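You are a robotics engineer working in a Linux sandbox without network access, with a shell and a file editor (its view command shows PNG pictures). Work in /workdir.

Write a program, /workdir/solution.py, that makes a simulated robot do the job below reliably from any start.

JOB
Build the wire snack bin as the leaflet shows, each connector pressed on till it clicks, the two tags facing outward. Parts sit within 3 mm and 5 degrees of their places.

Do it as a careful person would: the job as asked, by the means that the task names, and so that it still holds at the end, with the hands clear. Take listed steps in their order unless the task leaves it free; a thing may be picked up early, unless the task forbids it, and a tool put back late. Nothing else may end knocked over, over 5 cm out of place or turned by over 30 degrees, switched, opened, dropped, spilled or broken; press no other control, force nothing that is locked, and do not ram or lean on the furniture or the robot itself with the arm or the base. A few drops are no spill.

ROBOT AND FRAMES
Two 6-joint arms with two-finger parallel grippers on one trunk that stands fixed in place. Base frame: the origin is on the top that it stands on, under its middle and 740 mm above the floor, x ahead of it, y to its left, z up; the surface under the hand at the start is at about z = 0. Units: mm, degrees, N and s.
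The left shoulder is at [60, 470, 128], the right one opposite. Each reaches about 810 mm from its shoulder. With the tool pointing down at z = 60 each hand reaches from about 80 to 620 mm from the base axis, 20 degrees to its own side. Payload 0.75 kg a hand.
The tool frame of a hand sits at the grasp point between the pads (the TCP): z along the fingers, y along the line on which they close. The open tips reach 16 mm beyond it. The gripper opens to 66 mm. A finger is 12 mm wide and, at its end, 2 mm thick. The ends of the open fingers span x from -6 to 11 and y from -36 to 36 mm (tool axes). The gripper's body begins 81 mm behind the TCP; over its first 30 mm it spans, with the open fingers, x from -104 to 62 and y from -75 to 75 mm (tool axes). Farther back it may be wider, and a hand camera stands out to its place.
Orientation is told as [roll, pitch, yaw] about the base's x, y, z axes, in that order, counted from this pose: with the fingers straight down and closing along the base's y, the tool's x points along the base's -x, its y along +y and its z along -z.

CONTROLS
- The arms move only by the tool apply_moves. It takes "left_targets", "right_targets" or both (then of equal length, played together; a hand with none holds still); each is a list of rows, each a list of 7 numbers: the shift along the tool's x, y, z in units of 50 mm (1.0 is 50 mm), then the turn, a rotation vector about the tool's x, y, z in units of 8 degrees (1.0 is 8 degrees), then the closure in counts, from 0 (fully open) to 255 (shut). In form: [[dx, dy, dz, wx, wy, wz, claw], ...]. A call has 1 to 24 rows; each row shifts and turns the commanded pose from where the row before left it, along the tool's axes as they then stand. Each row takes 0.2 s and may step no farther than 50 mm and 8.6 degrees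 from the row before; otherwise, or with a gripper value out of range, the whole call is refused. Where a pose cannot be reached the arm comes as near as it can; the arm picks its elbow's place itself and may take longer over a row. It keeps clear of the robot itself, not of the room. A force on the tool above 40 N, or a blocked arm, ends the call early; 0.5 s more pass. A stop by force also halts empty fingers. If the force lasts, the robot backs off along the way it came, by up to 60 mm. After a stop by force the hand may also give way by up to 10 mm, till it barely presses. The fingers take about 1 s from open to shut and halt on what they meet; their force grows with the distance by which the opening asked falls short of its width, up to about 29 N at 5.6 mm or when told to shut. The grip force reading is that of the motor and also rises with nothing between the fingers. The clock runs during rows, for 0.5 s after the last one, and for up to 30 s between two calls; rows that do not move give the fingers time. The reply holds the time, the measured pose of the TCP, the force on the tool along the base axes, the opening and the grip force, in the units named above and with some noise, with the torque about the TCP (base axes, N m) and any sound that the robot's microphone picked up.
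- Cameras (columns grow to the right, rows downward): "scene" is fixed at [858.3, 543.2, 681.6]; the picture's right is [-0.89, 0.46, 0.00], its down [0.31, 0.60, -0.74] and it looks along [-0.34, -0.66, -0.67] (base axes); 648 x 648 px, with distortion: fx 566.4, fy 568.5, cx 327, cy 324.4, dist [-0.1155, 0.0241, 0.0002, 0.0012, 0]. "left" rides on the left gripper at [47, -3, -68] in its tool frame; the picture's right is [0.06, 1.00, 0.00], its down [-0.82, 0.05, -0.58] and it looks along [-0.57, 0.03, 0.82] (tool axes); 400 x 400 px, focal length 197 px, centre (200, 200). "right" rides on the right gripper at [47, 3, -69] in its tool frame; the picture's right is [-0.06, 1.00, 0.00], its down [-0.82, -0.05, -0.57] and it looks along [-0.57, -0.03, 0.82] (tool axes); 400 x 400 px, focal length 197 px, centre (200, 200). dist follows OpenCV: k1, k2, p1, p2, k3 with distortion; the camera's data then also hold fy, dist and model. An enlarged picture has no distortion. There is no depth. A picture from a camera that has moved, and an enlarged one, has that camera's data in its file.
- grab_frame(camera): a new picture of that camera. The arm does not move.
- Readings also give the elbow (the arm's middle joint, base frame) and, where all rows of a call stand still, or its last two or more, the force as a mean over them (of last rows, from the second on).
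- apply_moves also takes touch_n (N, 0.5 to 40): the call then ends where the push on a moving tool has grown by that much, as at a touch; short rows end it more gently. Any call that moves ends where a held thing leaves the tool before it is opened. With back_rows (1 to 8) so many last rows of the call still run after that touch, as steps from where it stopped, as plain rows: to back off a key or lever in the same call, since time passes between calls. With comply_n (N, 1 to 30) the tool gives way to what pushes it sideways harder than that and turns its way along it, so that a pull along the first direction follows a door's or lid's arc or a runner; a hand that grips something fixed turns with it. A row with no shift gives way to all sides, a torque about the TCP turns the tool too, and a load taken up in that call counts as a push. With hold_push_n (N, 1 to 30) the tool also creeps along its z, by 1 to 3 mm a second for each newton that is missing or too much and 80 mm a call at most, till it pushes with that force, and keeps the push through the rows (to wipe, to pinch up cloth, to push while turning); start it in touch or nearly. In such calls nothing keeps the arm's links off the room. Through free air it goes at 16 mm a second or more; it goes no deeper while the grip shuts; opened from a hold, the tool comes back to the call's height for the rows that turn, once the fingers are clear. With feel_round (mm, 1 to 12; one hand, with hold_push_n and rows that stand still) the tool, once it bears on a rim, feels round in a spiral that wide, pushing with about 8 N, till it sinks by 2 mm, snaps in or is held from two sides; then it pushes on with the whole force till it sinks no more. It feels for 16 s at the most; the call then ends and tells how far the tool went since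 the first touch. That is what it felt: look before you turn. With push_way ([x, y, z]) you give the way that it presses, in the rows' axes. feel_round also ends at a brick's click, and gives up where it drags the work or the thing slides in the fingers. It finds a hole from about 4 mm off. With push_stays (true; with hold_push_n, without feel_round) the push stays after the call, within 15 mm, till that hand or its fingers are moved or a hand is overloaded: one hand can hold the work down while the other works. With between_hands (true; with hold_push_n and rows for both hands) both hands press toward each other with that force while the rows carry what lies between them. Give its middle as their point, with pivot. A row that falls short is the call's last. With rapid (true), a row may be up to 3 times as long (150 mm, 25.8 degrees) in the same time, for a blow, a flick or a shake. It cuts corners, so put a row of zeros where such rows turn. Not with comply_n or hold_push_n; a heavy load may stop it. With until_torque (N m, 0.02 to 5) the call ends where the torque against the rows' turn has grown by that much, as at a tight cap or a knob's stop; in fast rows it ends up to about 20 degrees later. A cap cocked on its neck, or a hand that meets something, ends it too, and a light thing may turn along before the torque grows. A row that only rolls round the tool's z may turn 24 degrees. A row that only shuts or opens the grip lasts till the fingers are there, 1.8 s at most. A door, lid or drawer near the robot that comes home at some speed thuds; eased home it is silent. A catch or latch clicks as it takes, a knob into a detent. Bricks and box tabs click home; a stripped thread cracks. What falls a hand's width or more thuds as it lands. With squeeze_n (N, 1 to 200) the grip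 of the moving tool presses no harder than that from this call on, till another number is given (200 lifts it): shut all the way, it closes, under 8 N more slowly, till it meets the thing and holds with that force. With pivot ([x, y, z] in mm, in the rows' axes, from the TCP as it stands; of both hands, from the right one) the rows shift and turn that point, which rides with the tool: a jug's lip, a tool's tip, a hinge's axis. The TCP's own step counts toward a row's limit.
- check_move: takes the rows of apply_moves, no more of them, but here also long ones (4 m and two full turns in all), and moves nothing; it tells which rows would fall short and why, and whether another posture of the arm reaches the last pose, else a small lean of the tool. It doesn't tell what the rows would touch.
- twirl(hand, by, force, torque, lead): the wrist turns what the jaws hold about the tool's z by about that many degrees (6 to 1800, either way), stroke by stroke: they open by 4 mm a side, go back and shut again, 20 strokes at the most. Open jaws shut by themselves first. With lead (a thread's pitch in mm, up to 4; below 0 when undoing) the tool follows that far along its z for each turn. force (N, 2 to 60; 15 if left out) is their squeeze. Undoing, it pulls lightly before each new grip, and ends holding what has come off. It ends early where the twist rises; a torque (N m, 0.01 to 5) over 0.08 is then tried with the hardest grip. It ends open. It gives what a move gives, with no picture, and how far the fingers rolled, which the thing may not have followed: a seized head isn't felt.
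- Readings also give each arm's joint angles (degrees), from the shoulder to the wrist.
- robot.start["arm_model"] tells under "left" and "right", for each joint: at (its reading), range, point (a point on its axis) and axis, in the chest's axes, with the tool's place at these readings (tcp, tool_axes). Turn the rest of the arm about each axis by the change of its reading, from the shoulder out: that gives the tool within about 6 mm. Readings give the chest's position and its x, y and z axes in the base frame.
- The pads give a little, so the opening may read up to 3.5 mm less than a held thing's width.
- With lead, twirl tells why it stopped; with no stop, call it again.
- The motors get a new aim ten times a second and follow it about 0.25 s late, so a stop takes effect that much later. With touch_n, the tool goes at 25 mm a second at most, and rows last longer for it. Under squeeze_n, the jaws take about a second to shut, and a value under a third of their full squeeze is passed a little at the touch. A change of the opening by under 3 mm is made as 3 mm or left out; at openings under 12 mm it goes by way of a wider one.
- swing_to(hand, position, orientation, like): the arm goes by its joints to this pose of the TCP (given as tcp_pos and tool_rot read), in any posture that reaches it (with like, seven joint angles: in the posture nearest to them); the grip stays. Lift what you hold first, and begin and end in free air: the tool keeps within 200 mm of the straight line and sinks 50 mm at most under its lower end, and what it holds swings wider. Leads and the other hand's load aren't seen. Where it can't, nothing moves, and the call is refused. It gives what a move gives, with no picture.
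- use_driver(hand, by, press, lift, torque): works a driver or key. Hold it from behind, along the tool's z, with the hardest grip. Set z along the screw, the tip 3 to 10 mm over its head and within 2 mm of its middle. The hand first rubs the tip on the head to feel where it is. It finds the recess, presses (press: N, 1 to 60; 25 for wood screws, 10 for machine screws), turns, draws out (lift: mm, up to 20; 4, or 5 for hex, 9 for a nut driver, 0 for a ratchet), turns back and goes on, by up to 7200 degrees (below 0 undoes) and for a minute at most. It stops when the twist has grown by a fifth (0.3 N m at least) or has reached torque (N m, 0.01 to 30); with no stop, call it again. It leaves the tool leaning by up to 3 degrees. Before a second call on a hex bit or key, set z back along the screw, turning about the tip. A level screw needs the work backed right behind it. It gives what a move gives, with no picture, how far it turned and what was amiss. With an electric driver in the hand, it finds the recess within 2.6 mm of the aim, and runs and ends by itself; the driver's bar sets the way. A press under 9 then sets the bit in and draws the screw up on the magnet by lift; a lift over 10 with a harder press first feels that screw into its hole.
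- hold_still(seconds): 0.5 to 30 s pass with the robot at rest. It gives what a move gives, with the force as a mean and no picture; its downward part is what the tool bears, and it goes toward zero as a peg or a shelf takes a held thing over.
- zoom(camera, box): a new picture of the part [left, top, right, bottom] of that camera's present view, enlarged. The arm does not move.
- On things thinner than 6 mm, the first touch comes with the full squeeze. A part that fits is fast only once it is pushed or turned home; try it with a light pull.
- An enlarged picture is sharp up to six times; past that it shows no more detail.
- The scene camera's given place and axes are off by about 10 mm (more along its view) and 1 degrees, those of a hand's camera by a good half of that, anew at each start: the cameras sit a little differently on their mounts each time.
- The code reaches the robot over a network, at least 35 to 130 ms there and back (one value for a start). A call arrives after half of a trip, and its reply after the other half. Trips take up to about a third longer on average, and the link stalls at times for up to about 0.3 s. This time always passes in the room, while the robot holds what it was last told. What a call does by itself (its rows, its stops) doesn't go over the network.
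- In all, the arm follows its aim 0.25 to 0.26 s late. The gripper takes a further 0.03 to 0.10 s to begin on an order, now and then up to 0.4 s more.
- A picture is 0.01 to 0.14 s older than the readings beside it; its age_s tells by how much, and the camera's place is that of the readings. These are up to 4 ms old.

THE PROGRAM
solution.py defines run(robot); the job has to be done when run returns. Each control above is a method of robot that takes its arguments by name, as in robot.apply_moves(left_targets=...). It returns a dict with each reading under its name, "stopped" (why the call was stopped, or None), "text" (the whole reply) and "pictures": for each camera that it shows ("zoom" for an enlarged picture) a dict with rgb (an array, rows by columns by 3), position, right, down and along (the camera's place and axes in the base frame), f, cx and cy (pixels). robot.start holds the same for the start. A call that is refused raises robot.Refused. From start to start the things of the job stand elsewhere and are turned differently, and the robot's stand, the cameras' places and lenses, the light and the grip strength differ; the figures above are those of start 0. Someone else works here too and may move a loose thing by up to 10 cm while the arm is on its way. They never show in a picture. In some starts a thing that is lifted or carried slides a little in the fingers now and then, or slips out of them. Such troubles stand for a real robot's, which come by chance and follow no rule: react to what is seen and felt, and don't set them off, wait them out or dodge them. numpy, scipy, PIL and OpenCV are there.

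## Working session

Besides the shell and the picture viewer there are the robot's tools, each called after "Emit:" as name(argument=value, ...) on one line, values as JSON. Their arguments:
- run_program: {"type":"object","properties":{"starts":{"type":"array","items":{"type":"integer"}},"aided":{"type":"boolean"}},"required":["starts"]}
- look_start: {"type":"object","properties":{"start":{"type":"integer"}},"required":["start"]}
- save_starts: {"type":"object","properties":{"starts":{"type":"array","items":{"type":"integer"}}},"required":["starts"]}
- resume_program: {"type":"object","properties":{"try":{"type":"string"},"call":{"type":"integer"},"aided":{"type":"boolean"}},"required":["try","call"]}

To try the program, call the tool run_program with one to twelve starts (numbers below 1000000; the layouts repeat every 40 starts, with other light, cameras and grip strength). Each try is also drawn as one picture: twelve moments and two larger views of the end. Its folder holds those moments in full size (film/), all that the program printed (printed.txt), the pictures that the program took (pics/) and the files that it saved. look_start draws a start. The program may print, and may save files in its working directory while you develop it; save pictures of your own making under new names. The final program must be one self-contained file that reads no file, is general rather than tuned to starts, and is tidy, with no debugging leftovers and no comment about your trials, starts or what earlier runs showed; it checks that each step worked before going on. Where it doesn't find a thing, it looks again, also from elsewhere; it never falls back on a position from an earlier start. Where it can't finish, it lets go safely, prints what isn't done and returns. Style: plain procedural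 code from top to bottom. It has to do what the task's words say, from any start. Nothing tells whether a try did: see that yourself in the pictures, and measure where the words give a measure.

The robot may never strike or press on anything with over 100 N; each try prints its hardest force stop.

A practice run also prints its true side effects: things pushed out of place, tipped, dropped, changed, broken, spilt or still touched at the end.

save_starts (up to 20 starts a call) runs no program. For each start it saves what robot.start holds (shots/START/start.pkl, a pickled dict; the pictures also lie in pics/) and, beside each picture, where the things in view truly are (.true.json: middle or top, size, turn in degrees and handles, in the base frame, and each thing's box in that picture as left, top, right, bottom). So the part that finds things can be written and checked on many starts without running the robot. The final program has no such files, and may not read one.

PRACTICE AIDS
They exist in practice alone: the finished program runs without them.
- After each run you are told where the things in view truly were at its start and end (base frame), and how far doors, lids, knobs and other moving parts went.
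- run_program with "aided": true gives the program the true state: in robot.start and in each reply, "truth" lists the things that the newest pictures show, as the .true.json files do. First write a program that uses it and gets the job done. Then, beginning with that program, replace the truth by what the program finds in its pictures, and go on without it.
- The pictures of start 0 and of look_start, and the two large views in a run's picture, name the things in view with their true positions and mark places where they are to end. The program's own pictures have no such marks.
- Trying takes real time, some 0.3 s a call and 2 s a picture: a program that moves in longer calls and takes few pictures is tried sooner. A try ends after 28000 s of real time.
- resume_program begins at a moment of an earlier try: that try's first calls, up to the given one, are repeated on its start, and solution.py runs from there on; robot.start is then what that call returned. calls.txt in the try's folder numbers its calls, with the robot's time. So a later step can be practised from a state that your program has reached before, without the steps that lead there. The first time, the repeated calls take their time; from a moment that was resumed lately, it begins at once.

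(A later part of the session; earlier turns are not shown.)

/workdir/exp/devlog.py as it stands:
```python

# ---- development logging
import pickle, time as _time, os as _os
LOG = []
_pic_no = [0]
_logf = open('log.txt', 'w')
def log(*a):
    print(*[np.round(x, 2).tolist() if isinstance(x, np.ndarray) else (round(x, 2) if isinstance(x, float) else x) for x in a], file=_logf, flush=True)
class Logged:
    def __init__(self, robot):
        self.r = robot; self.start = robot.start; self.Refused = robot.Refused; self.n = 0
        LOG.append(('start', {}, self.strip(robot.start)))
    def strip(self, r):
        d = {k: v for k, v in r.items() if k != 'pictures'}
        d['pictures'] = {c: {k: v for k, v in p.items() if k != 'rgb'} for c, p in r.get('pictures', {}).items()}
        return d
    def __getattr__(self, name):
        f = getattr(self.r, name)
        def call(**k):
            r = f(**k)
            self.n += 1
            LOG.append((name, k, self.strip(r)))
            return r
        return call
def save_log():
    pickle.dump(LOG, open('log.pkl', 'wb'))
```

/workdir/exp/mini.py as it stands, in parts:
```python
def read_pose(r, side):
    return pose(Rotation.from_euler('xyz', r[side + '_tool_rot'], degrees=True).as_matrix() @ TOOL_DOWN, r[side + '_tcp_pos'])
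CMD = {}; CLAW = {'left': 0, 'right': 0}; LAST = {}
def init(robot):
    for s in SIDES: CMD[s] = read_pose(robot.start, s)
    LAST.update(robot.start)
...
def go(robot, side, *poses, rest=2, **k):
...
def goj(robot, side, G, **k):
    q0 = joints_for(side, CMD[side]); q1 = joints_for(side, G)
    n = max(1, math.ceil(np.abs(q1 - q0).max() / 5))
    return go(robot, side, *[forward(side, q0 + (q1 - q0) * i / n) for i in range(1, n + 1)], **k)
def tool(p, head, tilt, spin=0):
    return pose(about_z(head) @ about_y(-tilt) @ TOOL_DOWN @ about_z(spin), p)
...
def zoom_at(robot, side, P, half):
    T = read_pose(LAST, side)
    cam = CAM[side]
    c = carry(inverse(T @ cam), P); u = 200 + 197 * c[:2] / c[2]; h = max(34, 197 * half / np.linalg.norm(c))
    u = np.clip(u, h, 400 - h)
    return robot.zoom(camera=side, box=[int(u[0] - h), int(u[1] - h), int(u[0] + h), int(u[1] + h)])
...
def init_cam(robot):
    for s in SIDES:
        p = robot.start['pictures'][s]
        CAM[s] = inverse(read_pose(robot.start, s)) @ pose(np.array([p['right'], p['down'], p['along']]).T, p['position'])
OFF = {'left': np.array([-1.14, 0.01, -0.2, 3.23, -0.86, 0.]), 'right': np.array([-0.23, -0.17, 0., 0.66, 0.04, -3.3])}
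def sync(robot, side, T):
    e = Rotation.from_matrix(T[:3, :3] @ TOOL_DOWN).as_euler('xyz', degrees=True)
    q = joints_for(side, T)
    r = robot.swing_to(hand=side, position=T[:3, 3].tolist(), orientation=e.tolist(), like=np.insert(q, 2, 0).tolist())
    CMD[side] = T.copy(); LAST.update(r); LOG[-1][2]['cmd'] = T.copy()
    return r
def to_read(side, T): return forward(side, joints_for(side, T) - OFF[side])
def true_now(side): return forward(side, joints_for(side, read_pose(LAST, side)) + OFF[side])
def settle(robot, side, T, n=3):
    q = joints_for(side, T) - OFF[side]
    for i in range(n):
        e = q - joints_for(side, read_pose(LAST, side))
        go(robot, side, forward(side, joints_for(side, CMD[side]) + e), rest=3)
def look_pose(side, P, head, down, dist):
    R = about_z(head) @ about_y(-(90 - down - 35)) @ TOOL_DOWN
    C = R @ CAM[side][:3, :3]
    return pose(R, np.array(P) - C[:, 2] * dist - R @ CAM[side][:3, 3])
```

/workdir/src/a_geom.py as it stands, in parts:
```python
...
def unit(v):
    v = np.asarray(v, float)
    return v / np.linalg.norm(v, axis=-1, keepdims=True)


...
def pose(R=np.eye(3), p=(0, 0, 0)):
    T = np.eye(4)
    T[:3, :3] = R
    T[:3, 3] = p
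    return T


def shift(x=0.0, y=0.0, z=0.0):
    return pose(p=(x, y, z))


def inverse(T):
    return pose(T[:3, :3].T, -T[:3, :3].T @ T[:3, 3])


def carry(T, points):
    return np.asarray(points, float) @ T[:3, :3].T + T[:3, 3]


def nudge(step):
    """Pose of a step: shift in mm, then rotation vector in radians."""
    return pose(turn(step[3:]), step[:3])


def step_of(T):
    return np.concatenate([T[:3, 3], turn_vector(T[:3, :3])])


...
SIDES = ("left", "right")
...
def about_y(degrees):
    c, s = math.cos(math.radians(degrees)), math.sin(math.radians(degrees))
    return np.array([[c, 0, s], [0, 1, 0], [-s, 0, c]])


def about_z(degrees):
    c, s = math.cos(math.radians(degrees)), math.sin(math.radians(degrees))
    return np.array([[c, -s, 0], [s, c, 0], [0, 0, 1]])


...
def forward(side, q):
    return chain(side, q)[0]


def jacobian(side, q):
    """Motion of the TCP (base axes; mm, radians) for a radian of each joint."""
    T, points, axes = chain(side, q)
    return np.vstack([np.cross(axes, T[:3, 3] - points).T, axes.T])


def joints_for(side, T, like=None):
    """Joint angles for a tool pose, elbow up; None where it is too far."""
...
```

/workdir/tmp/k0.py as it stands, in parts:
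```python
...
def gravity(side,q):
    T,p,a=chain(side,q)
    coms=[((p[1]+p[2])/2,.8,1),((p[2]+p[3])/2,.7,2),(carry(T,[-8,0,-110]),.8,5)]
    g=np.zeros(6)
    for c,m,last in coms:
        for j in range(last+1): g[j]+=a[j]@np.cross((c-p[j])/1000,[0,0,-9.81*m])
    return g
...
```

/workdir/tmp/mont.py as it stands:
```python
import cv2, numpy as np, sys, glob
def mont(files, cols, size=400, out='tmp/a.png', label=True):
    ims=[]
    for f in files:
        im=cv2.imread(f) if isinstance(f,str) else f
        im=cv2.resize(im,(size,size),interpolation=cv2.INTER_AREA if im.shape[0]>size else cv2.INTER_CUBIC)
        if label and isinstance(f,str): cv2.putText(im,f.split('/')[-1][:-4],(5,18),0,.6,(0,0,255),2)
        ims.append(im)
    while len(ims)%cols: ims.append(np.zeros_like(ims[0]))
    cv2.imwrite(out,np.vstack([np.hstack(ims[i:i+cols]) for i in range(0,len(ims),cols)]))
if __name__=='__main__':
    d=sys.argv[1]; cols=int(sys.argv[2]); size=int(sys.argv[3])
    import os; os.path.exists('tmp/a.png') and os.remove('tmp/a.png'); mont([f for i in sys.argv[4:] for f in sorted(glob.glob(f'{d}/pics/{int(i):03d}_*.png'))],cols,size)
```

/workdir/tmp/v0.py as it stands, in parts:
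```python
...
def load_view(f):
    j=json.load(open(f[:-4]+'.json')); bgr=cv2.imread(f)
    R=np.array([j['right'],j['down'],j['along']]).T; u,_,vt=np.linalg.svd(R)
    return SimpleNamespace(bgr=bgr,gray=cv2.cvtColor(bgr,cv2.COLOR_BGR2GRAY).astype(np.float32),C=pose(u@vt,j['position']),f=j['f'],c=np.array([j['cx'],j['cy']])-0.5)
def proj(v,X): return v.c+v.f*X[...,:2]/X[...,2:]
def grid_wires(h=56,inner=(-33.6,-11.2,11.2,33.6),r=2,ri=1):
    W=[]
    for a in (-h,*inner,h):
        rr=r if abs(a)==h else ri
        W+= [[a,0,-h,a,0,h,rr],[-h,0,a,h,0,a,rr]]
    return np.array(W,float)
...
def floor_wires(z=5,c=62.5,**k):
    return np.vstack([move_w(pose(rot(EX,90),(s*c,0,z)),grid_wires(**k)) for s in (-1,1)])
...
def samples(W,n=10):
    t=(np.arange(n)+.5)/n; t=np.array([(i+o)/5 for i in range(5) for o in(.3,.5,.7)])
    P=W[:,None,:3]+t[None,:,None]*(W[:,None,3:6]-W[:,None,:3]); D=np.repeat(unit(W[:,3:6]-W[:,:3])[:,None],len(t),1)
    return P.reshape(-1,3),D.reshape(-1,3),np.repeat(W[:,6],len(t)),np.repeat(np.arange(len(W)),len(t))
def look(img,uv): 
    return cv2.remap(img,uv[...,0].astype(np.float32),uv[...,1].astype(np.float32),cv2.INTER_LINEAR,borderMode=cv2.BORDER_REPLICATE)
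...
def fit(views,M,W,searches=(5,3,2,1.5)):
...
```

View /workdir/tmp/a.png

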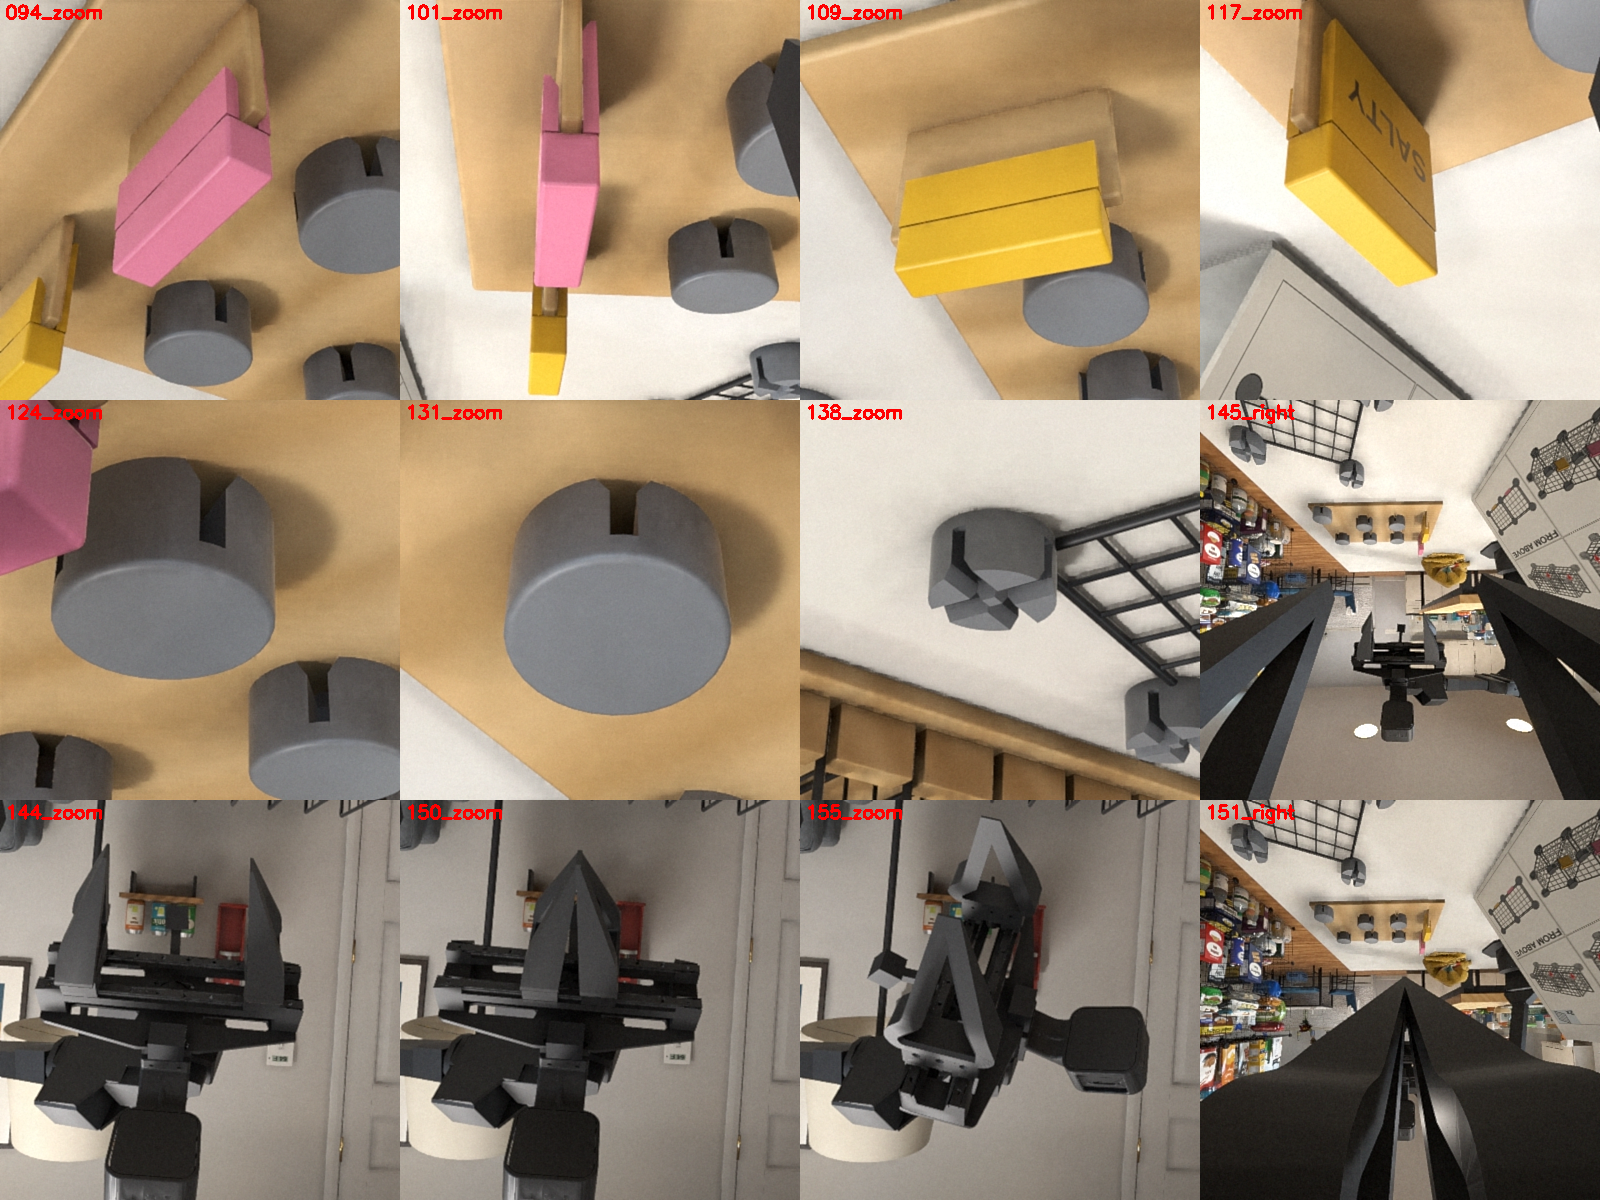

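```bash
cd /workdir; cat >> exp/mini.py <<'EOF'
def zoom_scene(robot, P, half):
    p = robot.start['pictures']['scene']; d = np.array(P) - p['position']
    x, y, z = d @ p['right'], d @ p['down'], d @ p['along']; x, y = x / z, y / z; s = 1 + p['dist'][0] * (x * x + y * y)
    u = np.array([p['cx'] + p['f'] * x * s, p['cy'] + p['fy'] * y * s]); h = max(54, p['f'] * half / z); u = np.clip(u, h, 648 - h)
    return robot.zoom(camera='scene', box=[int(u[0] - h), int(u[1] - h), int(u[0] + h), int(u[1] + h)])
def extra(r):
    known = ('time', 'left_', 'right_', 'chest', 'right j', 'left j')
    return [l for l in r['text'].split('\n') if not l.startswith(known)]
def truth(r, name): return [(t['centre'], t['yaw'], t['tilt']) for t in r.get('truth', []) if name in t['name']]
def width(s, w): CLAW[s] = int(round(255 * (1 - w / 66)))
EOF
cat > exp/e3.py <<'EOF'

def run(robot):
    robot = Logged(robot); init(robot); init_cam(robot)
    OFF['right'] = np.array([-0.23, -0.07, 0.15, 0.66, 0.0, -3.5])
    try:
        for s in SIDES:
            up = CMD[s].copy(); up[2, 3] = 290
            go(robot, s, up)
        eye = np.array(robot.start['pictures']['scene']['position'])
        sync(robot, 'right', tool([420, -480, 250], 0, 0))
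        P = np.array([480, 150, 250.]); d = unit(P - eye)
        z = unit(np.cross(np.cross(d, [.6, -.8, 0]), d))
        for R, claws in ((np.array([-d, np.cross(z, -d), z]).T * [-1, -1, 1], (0, 255)), (np.array([np.cross(d, z), d, z]).T, (0,))):
            T = pose(R, P); log(np.linalg.det(R), joints_for('left', T))
            sync(robot, 'left', T)
            for c in claws:
                CLAW['left'] = c; go(robot, 'left', rest=7)
                zoom_scene(robot, carry(T, [0, 0, -120]), 170); zoom_scene(robot, carry(T, [0, 0, -30]), 70)
        B = pose(about_z(-113.45), [513.8, -6.8, 0]); W = carry(B, [62.5, -62.5, 120])
        sync(robot, 'left', look_pose('left', W - [0, 0, 50], -80, 35, 370))
        s = 'right'
        G = tool([376, -268, 123], 87, 30); U = shift(z=60) @ G
        sync(robot, s, to_read(s, shift(z=130) @ G)); width(s, 22)
        go(robot, s, to_read(s, U), to_read(s, shift(z=25) @ G)); settle(robot, s, shift(z=25) @ G, 2)
        robot.grab_frame(camera=s)
        go(robot, s, shift(z=-25) @ CMD[s]); settle(robot, s, G, 1)
        CLAW[s] = 255; r = go(robot, s, rest=6); log('grip', r['right_gripper_width'], r['right_finger_force'], true_now(s)[:3, 3], r['right_mean force'])
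        robot.grab_frame(camera=s)
        grip = inverse(true_now(s)) @ pose(about_z(87), [376, -268, 123])
        for k in range(3):
            r = go(robot, s, shift(z=10) @ CMD[s]); log('lift', true_now(s)[:3, 3], r['right_mean force'], extra(r))
        r = go(robot, s, shift(z=100) @ CMD[s]); robot.grab_frame(camera=s)
        r = zoom_scene(robot, true_now(s)[:3, 3] - [0, 0, 50], 110); log(truth(r, 'grid'))
        H = pose(about_z(66.55), W) @ inverse(grip)
        goj(robot, s, to_read(s, shift(z=80) @ H)); go(robot, s, to_read(s, shift(z=22) @ H)); settle(robot, s, shift(z=22) @ H, 3)
        robot.grab_frame(camera=s); zoom_at(robot, 'left', W - [0, 0, 50], 110); r = zoom_scene(robot, W - [0, 0, 50], 110); log(truth(r, 'grid'), truth(r, 'floor'))
        for k in range(22):
            r = go(robot, s, shift(z=-3) @ CMD[s]); log('down', k, (true_now(s) @ grip)[:3, 3] - W, r['right_mean force'], extra(r))
            if k in (3, 6, 10): zoom_at(robot, 'left', W - [0, 0, 70], 90)
            if r['stopped']: break
        zoom_at(robot, 'left', W - [0, 0, 50], 110)
        go(robot, s, to_read(s, true_now(s))); width(s, 22); go(robot, s, rest=5)
        go(robot, s, shift(z=60) @ CMD[s]); zoom_at(robot, 'left', W - [0, 0, 50], 110); r = zoom_scene(robot, W - [0, 0, 50], 110); log(truth(r, 'grid'), truth(r, 'floor'))
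    finally:
        save_log()
EOF
cat src/a_geom.py exp/devlog.py exp/mini.py exp/e3.py > solution.py
```

```text
(no output)
```

Emit:
run_program(starts=[18], aided=true)

```text
start 18: the program ran to its end; ended at 78 s after 69 calls; force stops 0; side effects: none; picture: runs/007_start18/film.png
truly, at the start (base frame, mm): wire bin floor middle [515.0, -6.0, 10.0], turned -113.0 degrees; wire grid middle [598.0, -281.0, 67.0], turned 87.0 degrees; wire grid middle [561.0, -279.0, 67.0], turned 87.0 degrees; wire grid middle [524.0, -277.0, 67.0], turned 87.0 degrees; wire grid middle [487.0, -274.0, 67.0], turned 87.0 degrees; wire grid middle [450.0, -272.0, 67.0], turned 87.0 degrees; wire grid middle [413.0, -270.0, 67.0], turned 87.0 degrees; wire grid middle [376.0, -268.0, 67.0], turned 87.0 degrees; sweet tag middle [375.0, 355.0, 36.0], turned 90.0 degrees; salty tag middle [375.0, 265.0, 36.0], turned 90.0 degrees; slotted connector middle [581.0, 234.0, 19.0], turned -106.0 degrees; slotted connector middle [575.0, 350.0, 19.0], turned 115.0 degrees; slotted connector middle [505.0, 270.0, 19.0], turned 140.0 degrees; slotted connector middle [505.0, 350.0, 19.0], turned 165.0 degrees; slotted connector middle [435.0, 270.0, 19.0], turned -170.0 degrees; slotted connector middle [435.0, 350.0, 19.0], turned -145.0 degrees
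truly, at the end (base frame, mm): wire bin floor middle [519.0, 2.0, 10.0], turned -114.0 degrees; wire grid middle [598.0, -281.0, 67.0], turned 87.0 degrees; wire grid middle [561.0, -279.0, 67.0], turned 87.0 degrees; wire grid middle [524.0, -277.0, 67.0], turned 87.0 degrees; wire grid middle [487.0, -274.0, 67.0], turned 87.0 degrees; wire grid middle [450.0, -272.0, 67.0], turned 87.0 degrees; wire grid middle [413.0, -270.0, 67.0], turned 87.0 degrees; wire grid middle [438.0, -23.0, 68.0], turned 66.0 degrees; sweet tag middle [375.0, 355.0, 36.0], turned 90.0 degrees; salty tag middle [375.0, 265.0, 36.0], turned 90.0 degrees; slotted connector middle [581.0, 234.0, 19.0], turned -106.0 degrees; slotted connector middle [575.0, 350.0, 19.0], turned 115.0 degrees; slotted connector middle [505.0, 270.0, 19.0], turned 140.0 degrees; slotted connector middle [505.0, 350.0, 19.0], turned 165.0 degrees; slotted connector middle [435.0, 270.0, 19.0], turned -170.0 degrees; slotted connector middle [435.0, 350.0, 19.0], turned -145.0 degrees
```

```bash
cd /workdir; cat runs/007_start18/log.txt | sed 's/, /,/g' ; ls runs/007_start18/pics/*.png | xargs -n1 basename | tr '\n' ' '
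```

```text
1.0 [26.89,3.57,111.52,107.09,30.02,-103.58]
1.0 [26.89,3.57,111.52,107.09,30.02,-13.58]
grip 1.0 32.9 [376.1,-268.15,121.8] [-0.37,-0.46,3.04]
lift [373.48,-268.61,123.1] [0.01,-0.12,-1.78] []
lift [374.35,-268.48,131.11] [0.7,-0.12,-2.38] []
lift [375.42,-267.86,140.71] [0.62,0.36,-2.44] []
[([598.0,-281.0,67.0],87.0,0),([561.0,-279.0,67.0],87.0,0),([524.0,-277.0,67.0],87.0,0),([487.0,-274.0,67.0],87.0,0),([450.0,-272.0,67.0],87.0,0),([413.0,-270.0,67.0],87.0,0),([380.0,-267.0,186.0],86.0,1)]
[([598.0,-281.0,67.0],87.0,0),([561.0,-279.0,67.0],87.0,0),([524.0,-277.0,67.0],87.0,0),([487.0,-274.0,67.0],87.0,0),([450.0,-272.0,67.0],87.0,0),([413.0,-270.0,67.0],87.0,0),([433.0,-39.0,82.0],66.0,1)] [([515.0,-6.0,10.0],-113.0,0)]
down 0 [-0.42,2.06,18.18] [1.86,2.01,-0.63] []
down 1 [0.39,2.55,18.58] [2.95,3.19,-0.39] []
down 2 [0.29,2.14,16.77] [2.67,2.73,0.07] []
down 3 [0.6,2.03,15.47] [2.65,2.8,0.1] []
down 4 [0.61,2.01,13.77] [2.17,1.94,0.29] []
down 5 [0.52,2.1,11.97] [2.46,1.83,3.3] []
down 6 [0.72,2.29,11.77] [2.03,1.37,4.49] []
down 7 [0.83,2.97,11.67] [1.08,1.13,6.06] []
down 8 [1.64,3.15,11.76] [1.13,0.45,5.94] []
down 9 [2.15,3.64,11.57] [0.77,-0.12,8.26] []
down 10 [2.26,3.82,11.36] [0.48,-0.72,9.9] []
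down 11 [2.67,4.3,11.17] [0.31,-0.85,11.39] []
down 12 [2.88,4.08,10.36] [-0.21,-1.31,11.96] []
down 13 [1.98,1.29,2.97] [-0.6,-1.58,8.36] []
down 14 [2.29,1.39,-0.03] [-1.05,-2.32,7.42] []
down 15 [2.8,1.77,-0.13] [-0.49,-2.46,9.22] []
down 16 [3.61,2.15,-0.04] [-0.87,-2.63,11.28] []
down 17 [4.51,2.53,-0.24] [-0.81,-2.87,13.19] []
down 18 [5.22,3.01,-0.44] [-0.32,-2.83,15.47] []
down 19 [6.03,3.3,-0.54] [-1.13,-3.38,17.3] []
down 20 [6.94,3.68,-0.44] [-1.44,-4.35,19.15] []
down 21 [7.65,3.86,-0.54] [-1.51,-3.94,20.64] []
[([598.0,-281.0,67.0],87.0,0),([561.0,-279.0,67.0],87.0,0),([524.0,-277.0,67.0],87.0,0),([487.0,-274.0,67.0],87.0,0),([450.0,-272.0,67.0],87.0,0),([413.0,-270.0,67.0],87.0,0),([438.0,-23.0,68.0],66.0,12)] [([519.0,2.0,10.0],-114.0,0)]
000_left.png 000_right.png 000_scene.png 007_zoom.png 008_zoom.png 011_zoom.png 012_zoom.png 015_zoom.png 017_zoom.png 024_right.png 029_right.png 035_right.png 036_zoom.png 043_right.png 044_zoom.png 045_zoom.png 051_zoom.png 056_zoom.png 062_zoom.png 076_zoom.png 081_zoom.png 082_zoom.png 
```

```bash
cd /workdir; python3 tmp/mont.py runs/007_start18 4 400 24 29 43 44 45 51 56 62 76 81 82 36
```

```text
(no output)
```

View /workdir/tmp/a.png

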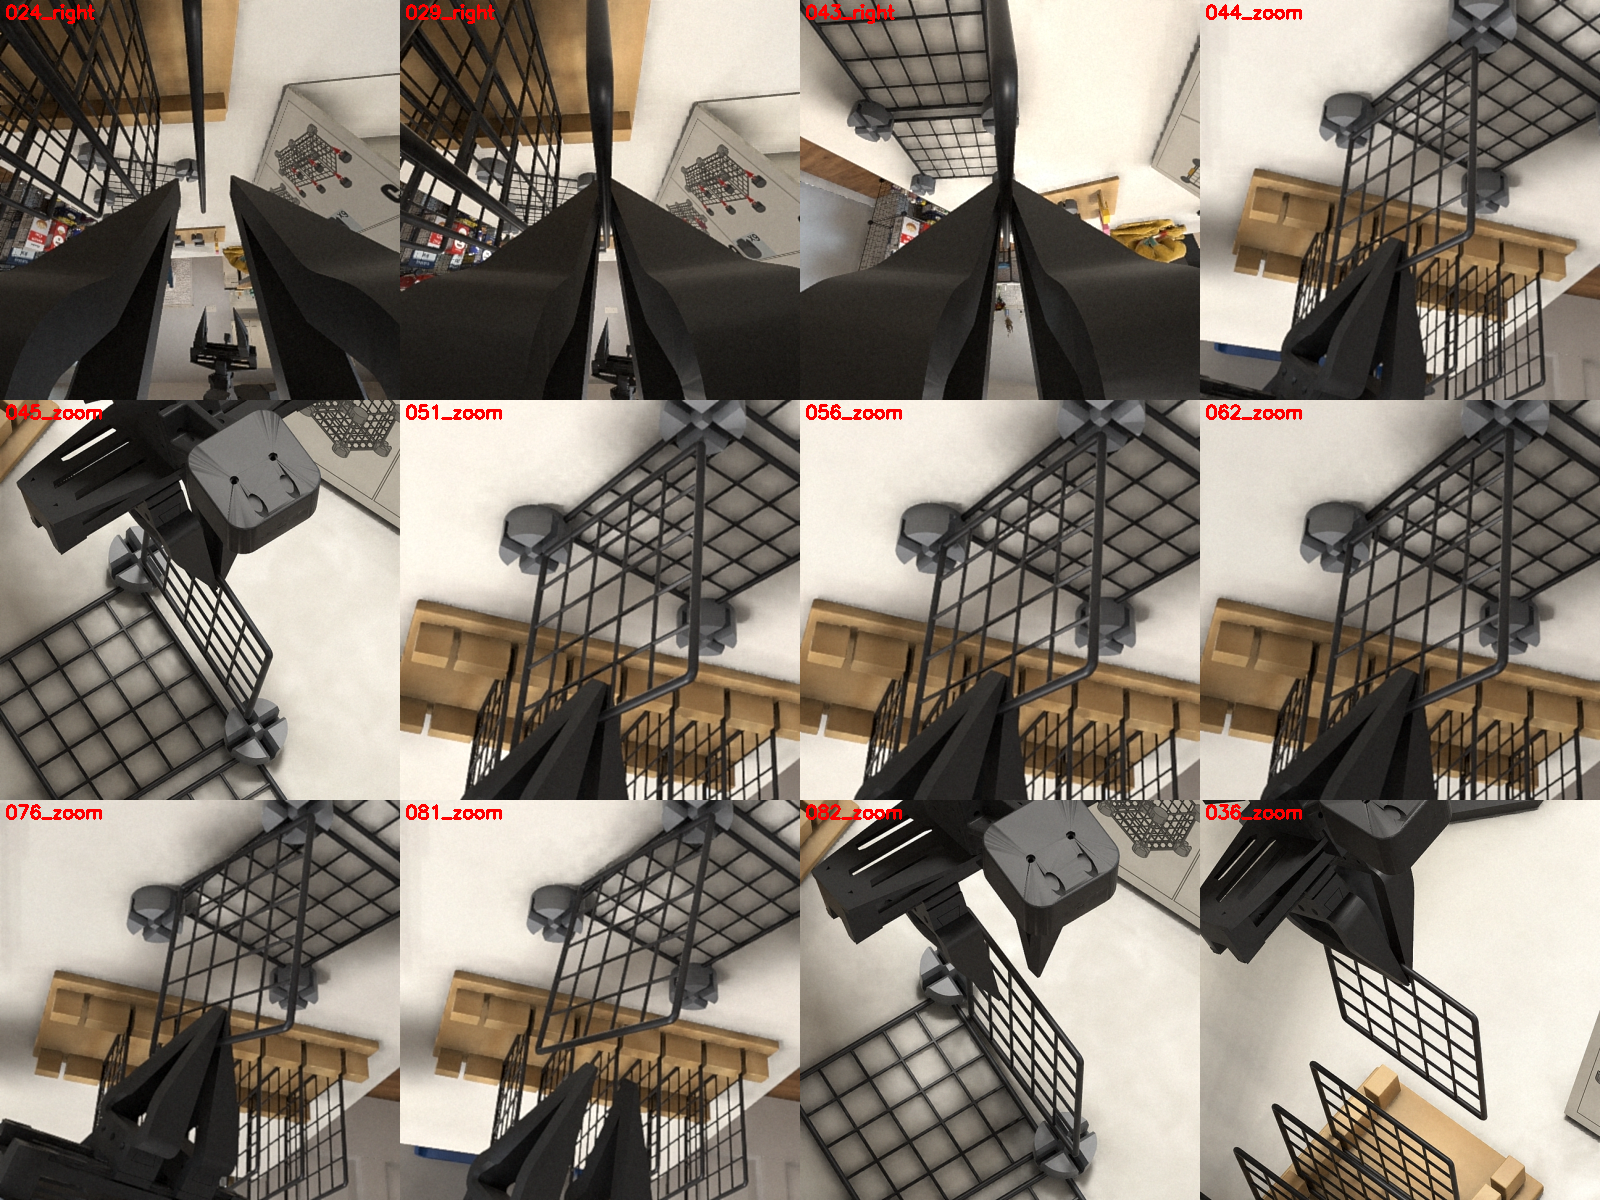

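```bash
cd /workdir; cat > tmp/g0.py <<'EOF'
exec(open('tmp/v0.py').read().split("if __name__")[0])
L=pickle.load(open('runs/007_start18/log.pkl','rb'))
files=dict(zip([i for i,l in enumerate(L) if i and l[2]['pictures']],sorted(glob.glob('runs/007_start18/pics/*.png'))[3:]))
ims=[]
for n,(i,f) in enumerate(list(files.items())[:6]):
    if n in (2,): continue
    r=[l[2] for l in L[:i] if 'left_tcp_pos' in l[2]][-1]
    T=forward('left',joints_for('left',read_pose(r,'left'))+OFF['left']); v=load_view(f)
    k=3 if n%2==0 else 5
    a=np.arange(-125,125,1/k) if n%2==0 else np.arange(-75,75,1/k); z=np.arange(-220,30,1/k) if n%2==0 else np.arange(-120,30,1/k)
    Z,A=np.meshgrid(z,a,indexing='ij'); P=np.stack([0*A,A,Z] if n<4 else [A,0*A,Z],-1)
    im=look(v.bgr,proj(v,carry(inverse(v.C)@T,P))); im=(255*(im/255)**.6).astype(np.uint8)
    for t in range(-220,130,20):
        c=(0,0,255) if t==0 else (255,0,0)
        if z[0]<=t<z[-1]: im[int((t-z[0])*k),::4]=c
        if a[0]<=t<a[-1]: im[::4,int((t-a[0])*k)]=c
    ims.append(im)
mont([ims[0],ims[3],ims[2],ims[4]],2,750)
EOF
python3 tmp/g0.py
```

```text
(no output)
```

View /workdir/tmp/a.png

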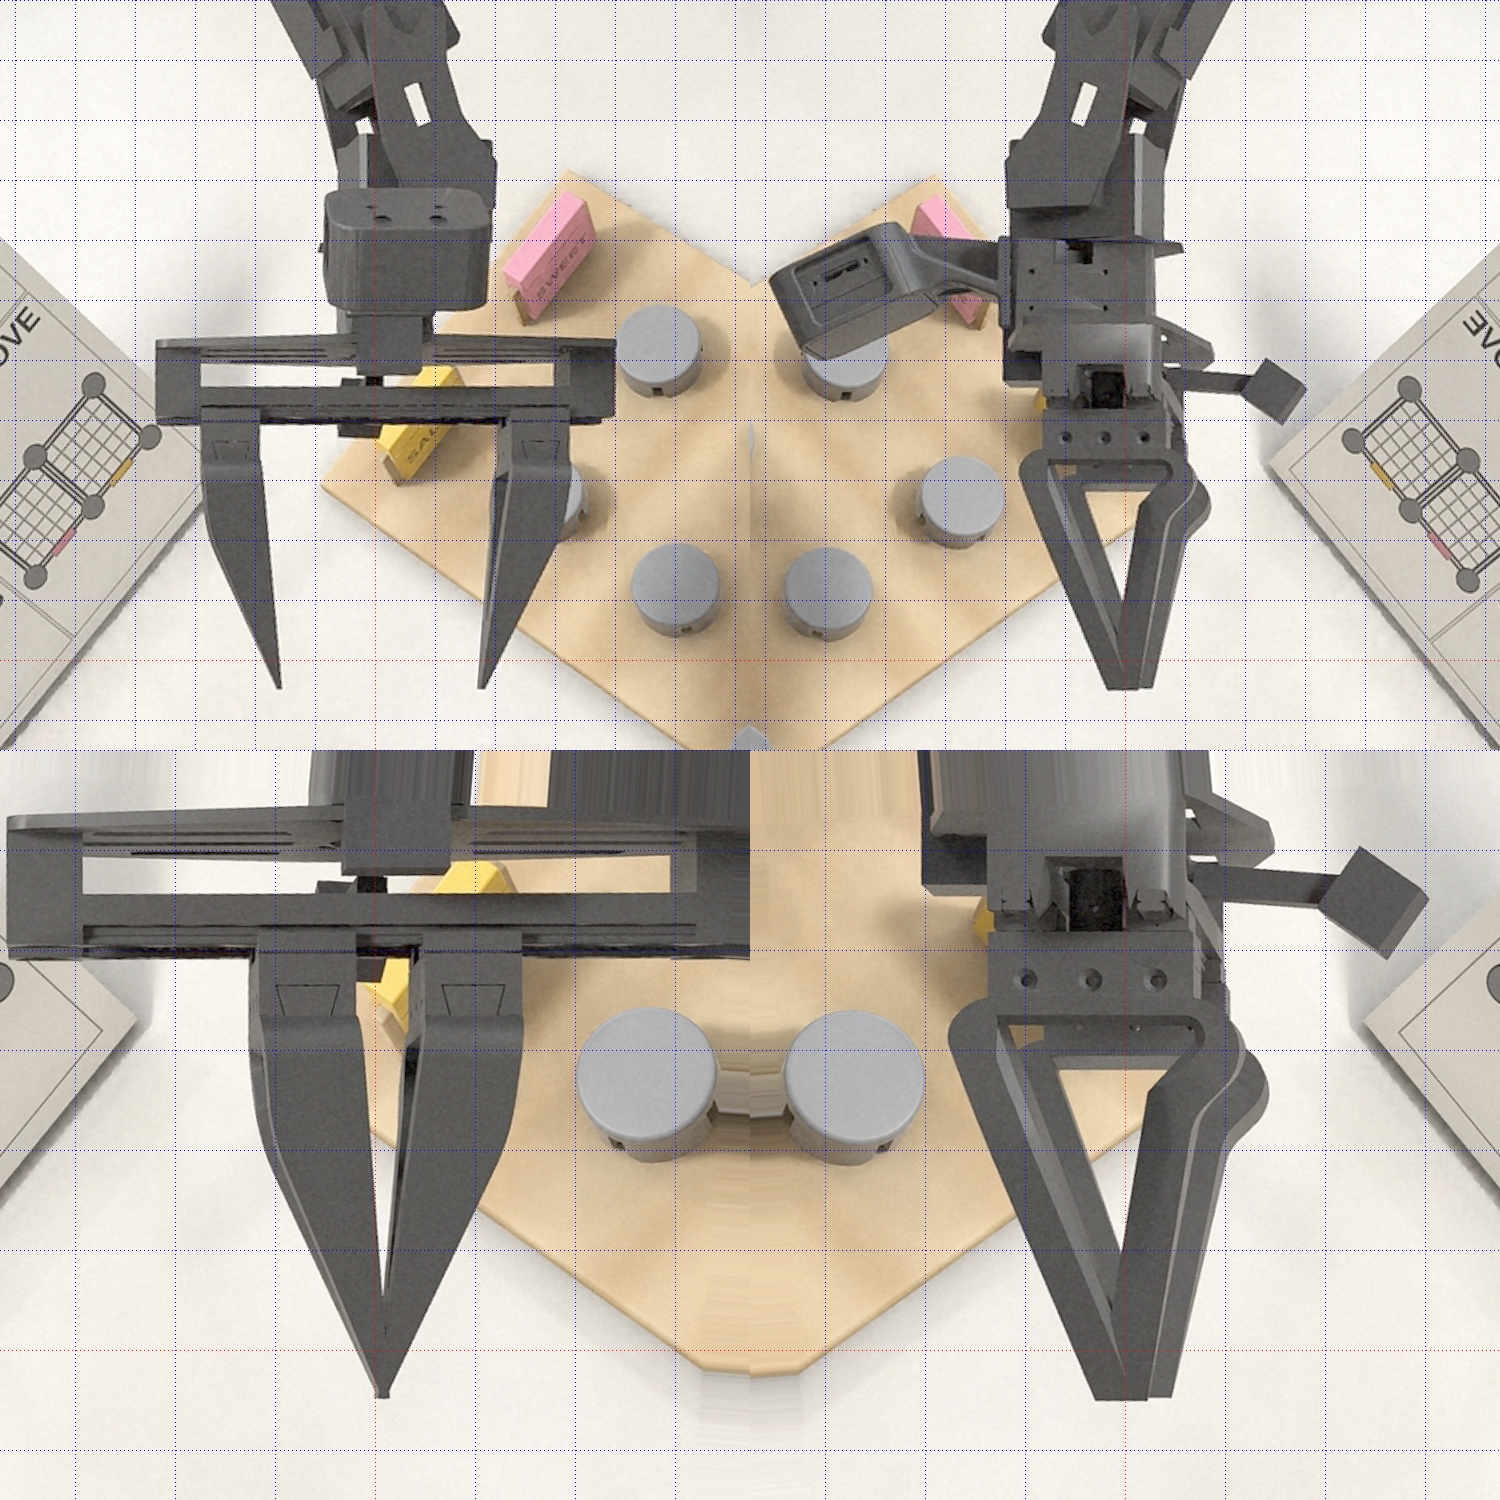

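```bash
cd /workdir; cat > tmp/k2.py <<'EOF'
exec(open('tmp/k0.py').read().split('for run in')[0])
rows=[]
for run,lo in (('runs/006_start18',4),('runs/007_start18',12)):
    L=pickle.load(open(run+'/log.pkl','rb')); s='right'
    for name,k,r in L[lo:]:
        if name=='apply_moves' and 'right_targets' in k and r.get('cmd') is not None and 'right_mean force' in r:
            q=joints_for(s,read_pose(r,s)); qc=joints_for(s,r['cmd'])
            if q is None or qc is None: continue
            J=jacobian(s,q); J[:3]/=1000; tau=J.T@np.r_[r['right_mean force'],r['right_wrist_torque']]
            rows.append(np.r_[np.radians(q-qc),tau,gravity(s,q)])
A=np.array(rows); print(len(A))
for j in range(6):
    X=np.c_[A[:,6+j],A[:,12+j],np.ones(len(A))]; x=np.linalg.lstsq(X,A[:,j],rcond=None)[0]
    print(j,'K',1/x[0],'sag deg/Nm',np.degrees(x[1]),'const',np.degrees(x[2]),'res',np.degrees((X@x-A[:,j]).std()),'tau range',A[:,6+j].min(),A[:,6+j].max(),'g',A[:,12+j].min(),A[:,12+j].max())
print(np.c_[np.degrees(A[-26:-2:2,:6]),A[-26:-2:2,6:12]])
EOF
python3 tmp/k2.py
cat > tmp/g1.py <<'EOF'
exec(open('tmp/v0.py').read().split("if __name__")[0])
O=pickle.load(open('runs/005_start18/fits.pkl','rb'))+pickle.load(open('runs/005_start5/fits.pkl','rb'))
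v=load_view('runs/006_start18/pics/138_zoom.png')
ims=[cv2.resize(v.bgr[90:250,110:270],None,fx=4,fy=4,interpolation=cv2.INTER_CUBIC)]
im=cv2.imread('runs/002_start0/pics/009_zoom.png'); ims+=[im[505:645,60:200],im[475:615,455:595]]
ims=[(255*(i/255)**.7).astype(np.uint8) for i in ims]
mont(ims,3,600)
EOF
python3 tmp/g1.py
```

```text
114
0 K 178.01185477511467 sag deg/Nm 0.0 const 0.027139593668687477 res 0.13398532302347496 tau range -0.9489169999999996 0.5015250000000002 g 0.0 0.0
1 K 243.00058377120345 sag deg/Nm 0.1670839865363135 const -0.034264341692987525 res 0.5052487620043915 tau range -11.70025884538178 1.0448803877069874 g 2.877658916545411 7.954440298518184
2 K 219.11243942553142 sag deg/Nm -0.13190251681917048 const 0.8998024300344434 res 0.23893055592867607 tau range -6.986805816083268 1.2289719730024673 g 3.18140994315521 3.8510002620712136
3 K -465.7534358860825 sag deg/Nm 0.772874348364313 const -0.07151669389080914 res 0.18935869956963694 tau range -0.22183148624625756 0.4577977552468291 g -0.4752788637339205 0.010681630809846795
4 K 1002.90723238722 sag deg/Nm 0.5704553335826512 const 0.007307159907808885 res 0.2232806950438881 tau range -1.3384357997614456 0.9045036232410929 g -0.014606529236343146 0.475191890830938
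5 K -28.142502095665538 sag deg/Nm -8.574706513081194 const 0.14017850543476773 res 0.2516005124479339 tau range -0.059688077772435316 0.057758374035806186 g -0.0033099178730518785 0.04697891008316572
[[ -0.15   2.15   0.57  -0.08   0.25  -0.12   0.06   1.04   0.49   0.02   0.04   0.04]
 [ -0.02   1.88  -0.22  -0.29   0.52   0.21  -0.08   0.34  -0.8    0.02  -0.65   0.  ]
 [ -0.02   1.59  -0.26  -0.49   0.57   0.39  -0.07  -0.    -0.93  -0.03  -0.65  -0.06]
 [ -0.01   1.29  -0.11  -0.45   0.32   0.4   -0.4   -1.84  -1.98   0.03  -0.82  -0.  ]
 [  0.04   0.88  -0.36  -0.47   0.33   0.65  -0.05  -3.38  -2.66   0.23  -0.76   0.02]
 [ -0.02   0.56  -0.79  -0.45   0.47   0.63  -0.36  -4.72  -3.33   0.18  -0.87  -0.01]
 [ -0.04   0.09  -0.88  -0.3    0.34   0.6   -0.44  -6.5   -4.33   0.29  -1.02   0.02]
 [ -0.22  -0.17  -0.14  -0.17   0.21   0.19  -0.34  -4.77  -2.87   0.18  -0.56   0.01]
 [ -0.21  -0.28  -0.46  -0.37   0.38   0.33  -0.65  -5.18  -2.98   0.04  -0.49  -0.06]
 [ -0.27  -0.66  -0.76  -0.4    0.31   0.51  -0.69  -7.51  -4.46   0.22  -0.87  -0.02]
 [ -0.35  -1.03  -1.02  -0.26   0.25   0.37  -0.73  -9.83  -5.88   0.4   -1.14   0.02]
 [ -0.42  -1.51  -1.12  -0.19   0.     0.44  -0.74 -11.7   -6.99   0.46  -1.34  -0.02]]
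```

View /workdir/tmp/a.png

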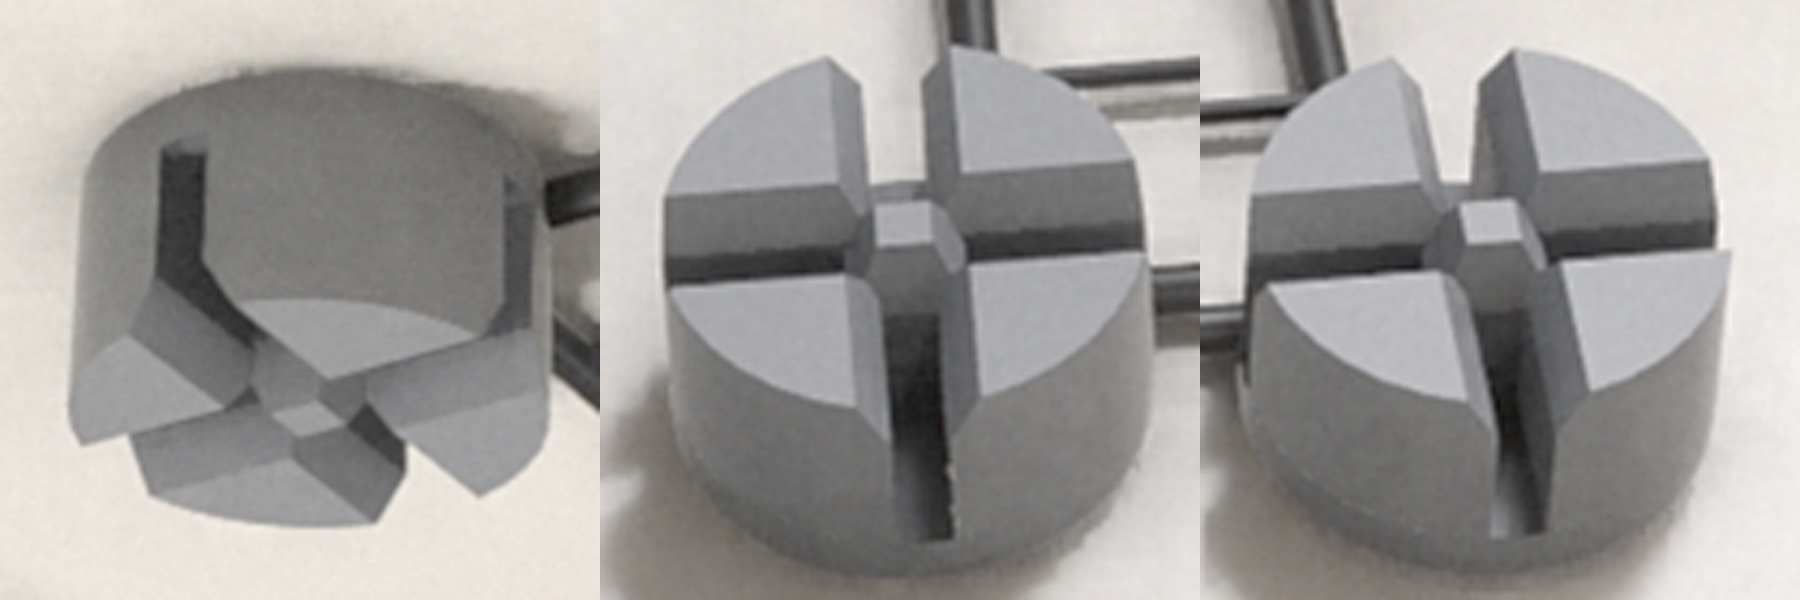

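```bash
cd /workdir; cat > tmp/g2.py <<'EOF'
exec(open('tmp/v0.py').read().split("if __name__")[0])
np.set_printoptions(precision=1,suppress=True)
L=pickle.load(open('runs/007_start18/log.pkl','rb'))
print({k for l in L for k in l[2]}-set(L[0][2]))
B=pose(about_z(-113.45),[513.8,-6.8,0]); W=floor_wires(z=2); GW=grid_wires(); hid=hidden
slot=pose(about_z(180),[62.5,-62.5,62]); ims=[]
for n,dz,dx,ang in ((44,20,0,0),(45,20,0,0),(51,15,0,0),(56,12,0,0),(62,12,0,0),(76,3,0,0),(81,6,7,6),(82,6,7,6)):
    v=load_view(f'runs/007_start18/pics/{n:03d}_zoom.png'); hidden=hid
    if n in(44,45,82):
        M=inverse(v.C)@B; P=samples(W)[0]
        if n==44: M=inverse(v.C)@B@np.eye(4)
        best=None; rng=np.random.default_rng(0)
        for t in range(250):
            M0=inverse(v.C)@B@nudge(rng.normal(0,1,6)*[14,14,3,.01,.01,.02]); m,H,res,_=fit([v],M0,W,(5,3,1.5)); sc=(np.abs(res[0][1])<.6).sum()
            if best is None or sc>best[0]: best=(sc,m)
            if sc>170: break
        M=best[1]
        if n==44: ML=M
    else:
        best=None
        for t in range(30):
            m,H,res,_=fit([v],ML@nudge(rng.normal(0,1,6)*[4,4,0,0,0,.01]*(t>0)),W,(5,3,1.5)); sc=(np.abs(res[0][1])<.6).sum()
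            if best is None or sc>best[0]: best=(sc,m)
        M=ML=best[1]
    nb=best[0]; hidden=lambda M,P: np.zeros(len(P),bool); best=None
    for t in range(60):
        m,H,res,_=fit([v],M@slot@shift(dx,0,dz)@pose(about_y(ang))@nudge(rng.normal(0,1,6)*[3,2,3,.03,.05,.02]),GW,(5,3,1.5)); sc=(np.abs(res[0][1])<.6).sum()
        if best is None or sc>best[0]: best=(sc,m)
    G=inverse(M@slot)@best[1]; s=step_of(G); print(n,nb,best[0],s[:3],np.degrees(s[3:]),'corners',carry(G,[[-56,0,-56],[56,0,-56]]).ravel()-[-56,0,-56,56,0,-56])
EOF
python3 tmp/g2.py
```

```text
{'4.90 times; it has an f, cx and cy of its own', '4.21 times; it has an f, cx and cy of its own', '2.62 times; it has an f, cx and cy of its own', 'right_mean force', 'taken', 'cmd', '3.36 times; it has an f, cx and cy of its own', '3.39 times; it has an f, cx and cy of its own', '4.25 times; it has an f, cx and cy of its own', '5.63 times; it has an f, cx and cy of its own', "right joints allow a turn about the tool's z of", 'left_mean force', '5.83 times; it has an f, cx and cy of its own', "left joints allow a turn about the tool's z of"}
44 111 73 [18.7 20.8 39.7] [-1.5  0.4 -0.7] corners [18.4 20.1 40.1 18.4 18.6 39.4]
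45 156 114 [-0.6 -0.5 19.5] [-1.1  0.3 -0.7] corners [-0.8 -0.9 19.7 -0.8 -2.3 19.2]
51 85 51 [ 4.   7.  25.5] [ 2.4 -1.3 -0.2] corners [ 5.3  9.5 24.3  5.3  9.1 26.9]
56 83 50 [ 6.6  6.1 21.1] [ 2.8 -1.7 -0.6] corners [ 8.3  9.4 19.6  8.2  8.2 22.9]
62 89 45 [ 5.1  3.3 11.3] [-1.6 -0.7 -5.1] corners [ 6.   6.6 10.6  5.5 -3.3 12.1]
76 105 61 [24.3 18.2 23.7] [-4.2 -3.  -0.4] corners [27.3 14.5 21.  27.2 13.9 26.9]
81 103 27 [ 8.7 -2.2  7.3] [ 0.2  4.9 -1.5] corners [ 4.1 -0.5 12.3  3.7 -3.3  2.7]
82 145 133 [5.9 2.5 1.6] [ -2.  -11.4  -0. ] corners [18.1  0.4 -8.3 15.8  0.7 13.9]
```

```bash
cd /workdir; cat > exp/e4.py <<'EOF'

def run(robot):
    robot = Logged(robot); init(robot); init_cam(robot)
    OFF['right'] = np.array([-0.23, -0.07, 0.15, 0.66, 0.0, -3.5])
    try:
        for s in SIDES:
            up = CMD[s].copy(); up[2, 3] = 290
            go(robot, s, up)
        sync(robot, 'right', tool([420, -480, 250], 0, 0))
        W = np.array([376, -268, 123.])
        sync(robot, 'left', look_pose('left', W, -95, 15, 450))
        s = 'right'
        G = tool(W, -3, 38, 90) @ shift(z=-5)
        if G[1, 0] < 0: G = G @ pose(about_z(180))
        log(joints_for(s, G))
        width(s, 12)
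        sync(robot, s, to_read(s, shift(z=100) @ G @ shift(z=-30)))
        go(robot, s, to_read(s, G @ shift(z=-22))); settle(robot, s, G @ shift(z=-22), 3)
        zoom_at(robot, 'left', W, 90)
        for k in (-16, -11, -6, -3, 0, 0):
            settle(robot, s, G @ shift(z=k), 1); log(k, step_of(inverse(G) @ true_now(s))[:3], LAST['right_mean force'])
        zoom_at(robot, 'left', W, 90); robot.grab_frame(camera=s)
        CLAW[s] = 255; r = go(robot, s, rest=6); log('grip', r['right_gripper_width'], r['right_finger_force'], step_of(inverse(G) @ true_now(s))[:3], r['right_mean force'])
        zoom_at(robot, 'left', W, 90)
        for k in range(4):
            r = go(robot, s, shift(z=10) @ CMD[s]); log('lift', true_now(s)[:3, 3], r['right_mean force'], r['right_gripper_width'], extra(r))
        r = zoom_at(robot, 'left', W, 90); log(truth(r, 'grid')[-1:])
        r = go(robot, s, shift(z=100) @ CMD[s]); robot.grab_frame(camera=s)
        r = zoom_at(robot, 'left', W + [0, 0, 100], 90); log(truth(r, 'grid')[-1:])
        P = true_now(s)[:3, 3]
        for a in (20, -20):
            go(robot, s, pose(about_y(a) @ CMD[s][:3, :3], CMD[s][:3, 3]), rest=8)
            r = zoom_at(robot, 'left', W + [0, 0, 100], 90); log(a, truth(r, 'grid')[-1:])
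        # drop it far right, then push the rack
        goj(robot, s, to_read(s, pose(G[:3, :3], [420, -450, 270]))); go(robot, s, shift(z=-140) @ CMD[s]); width(s, 30); go(robot, s, rest=5); go(robot, s, shift(z=100) @ CMD[s])
        CLAW[s] = 255
        T = tool([560, -375, 25], 15, 25)
        goj(robot, s, to_read(s, shift(z=150) @ T)); go(robot, s, to_read(s, T)); settle(robot, s, T, 2)
        for k in range(10):
            r = go(robot, s, shift(y=6) @ CMD[s]); log('push', true_now(s)[:3, 3], r['right_mean force'], extra(r))
            if r['stopped']: break
        r = zoom_scene(robot, [480, -350, 50], 200)
    finally:
        save_log()
EOF
cat src/a_geom.py exp/devlog.py exp/mini.py exp/e4.py > solution.py
```

```text
(no output)
```

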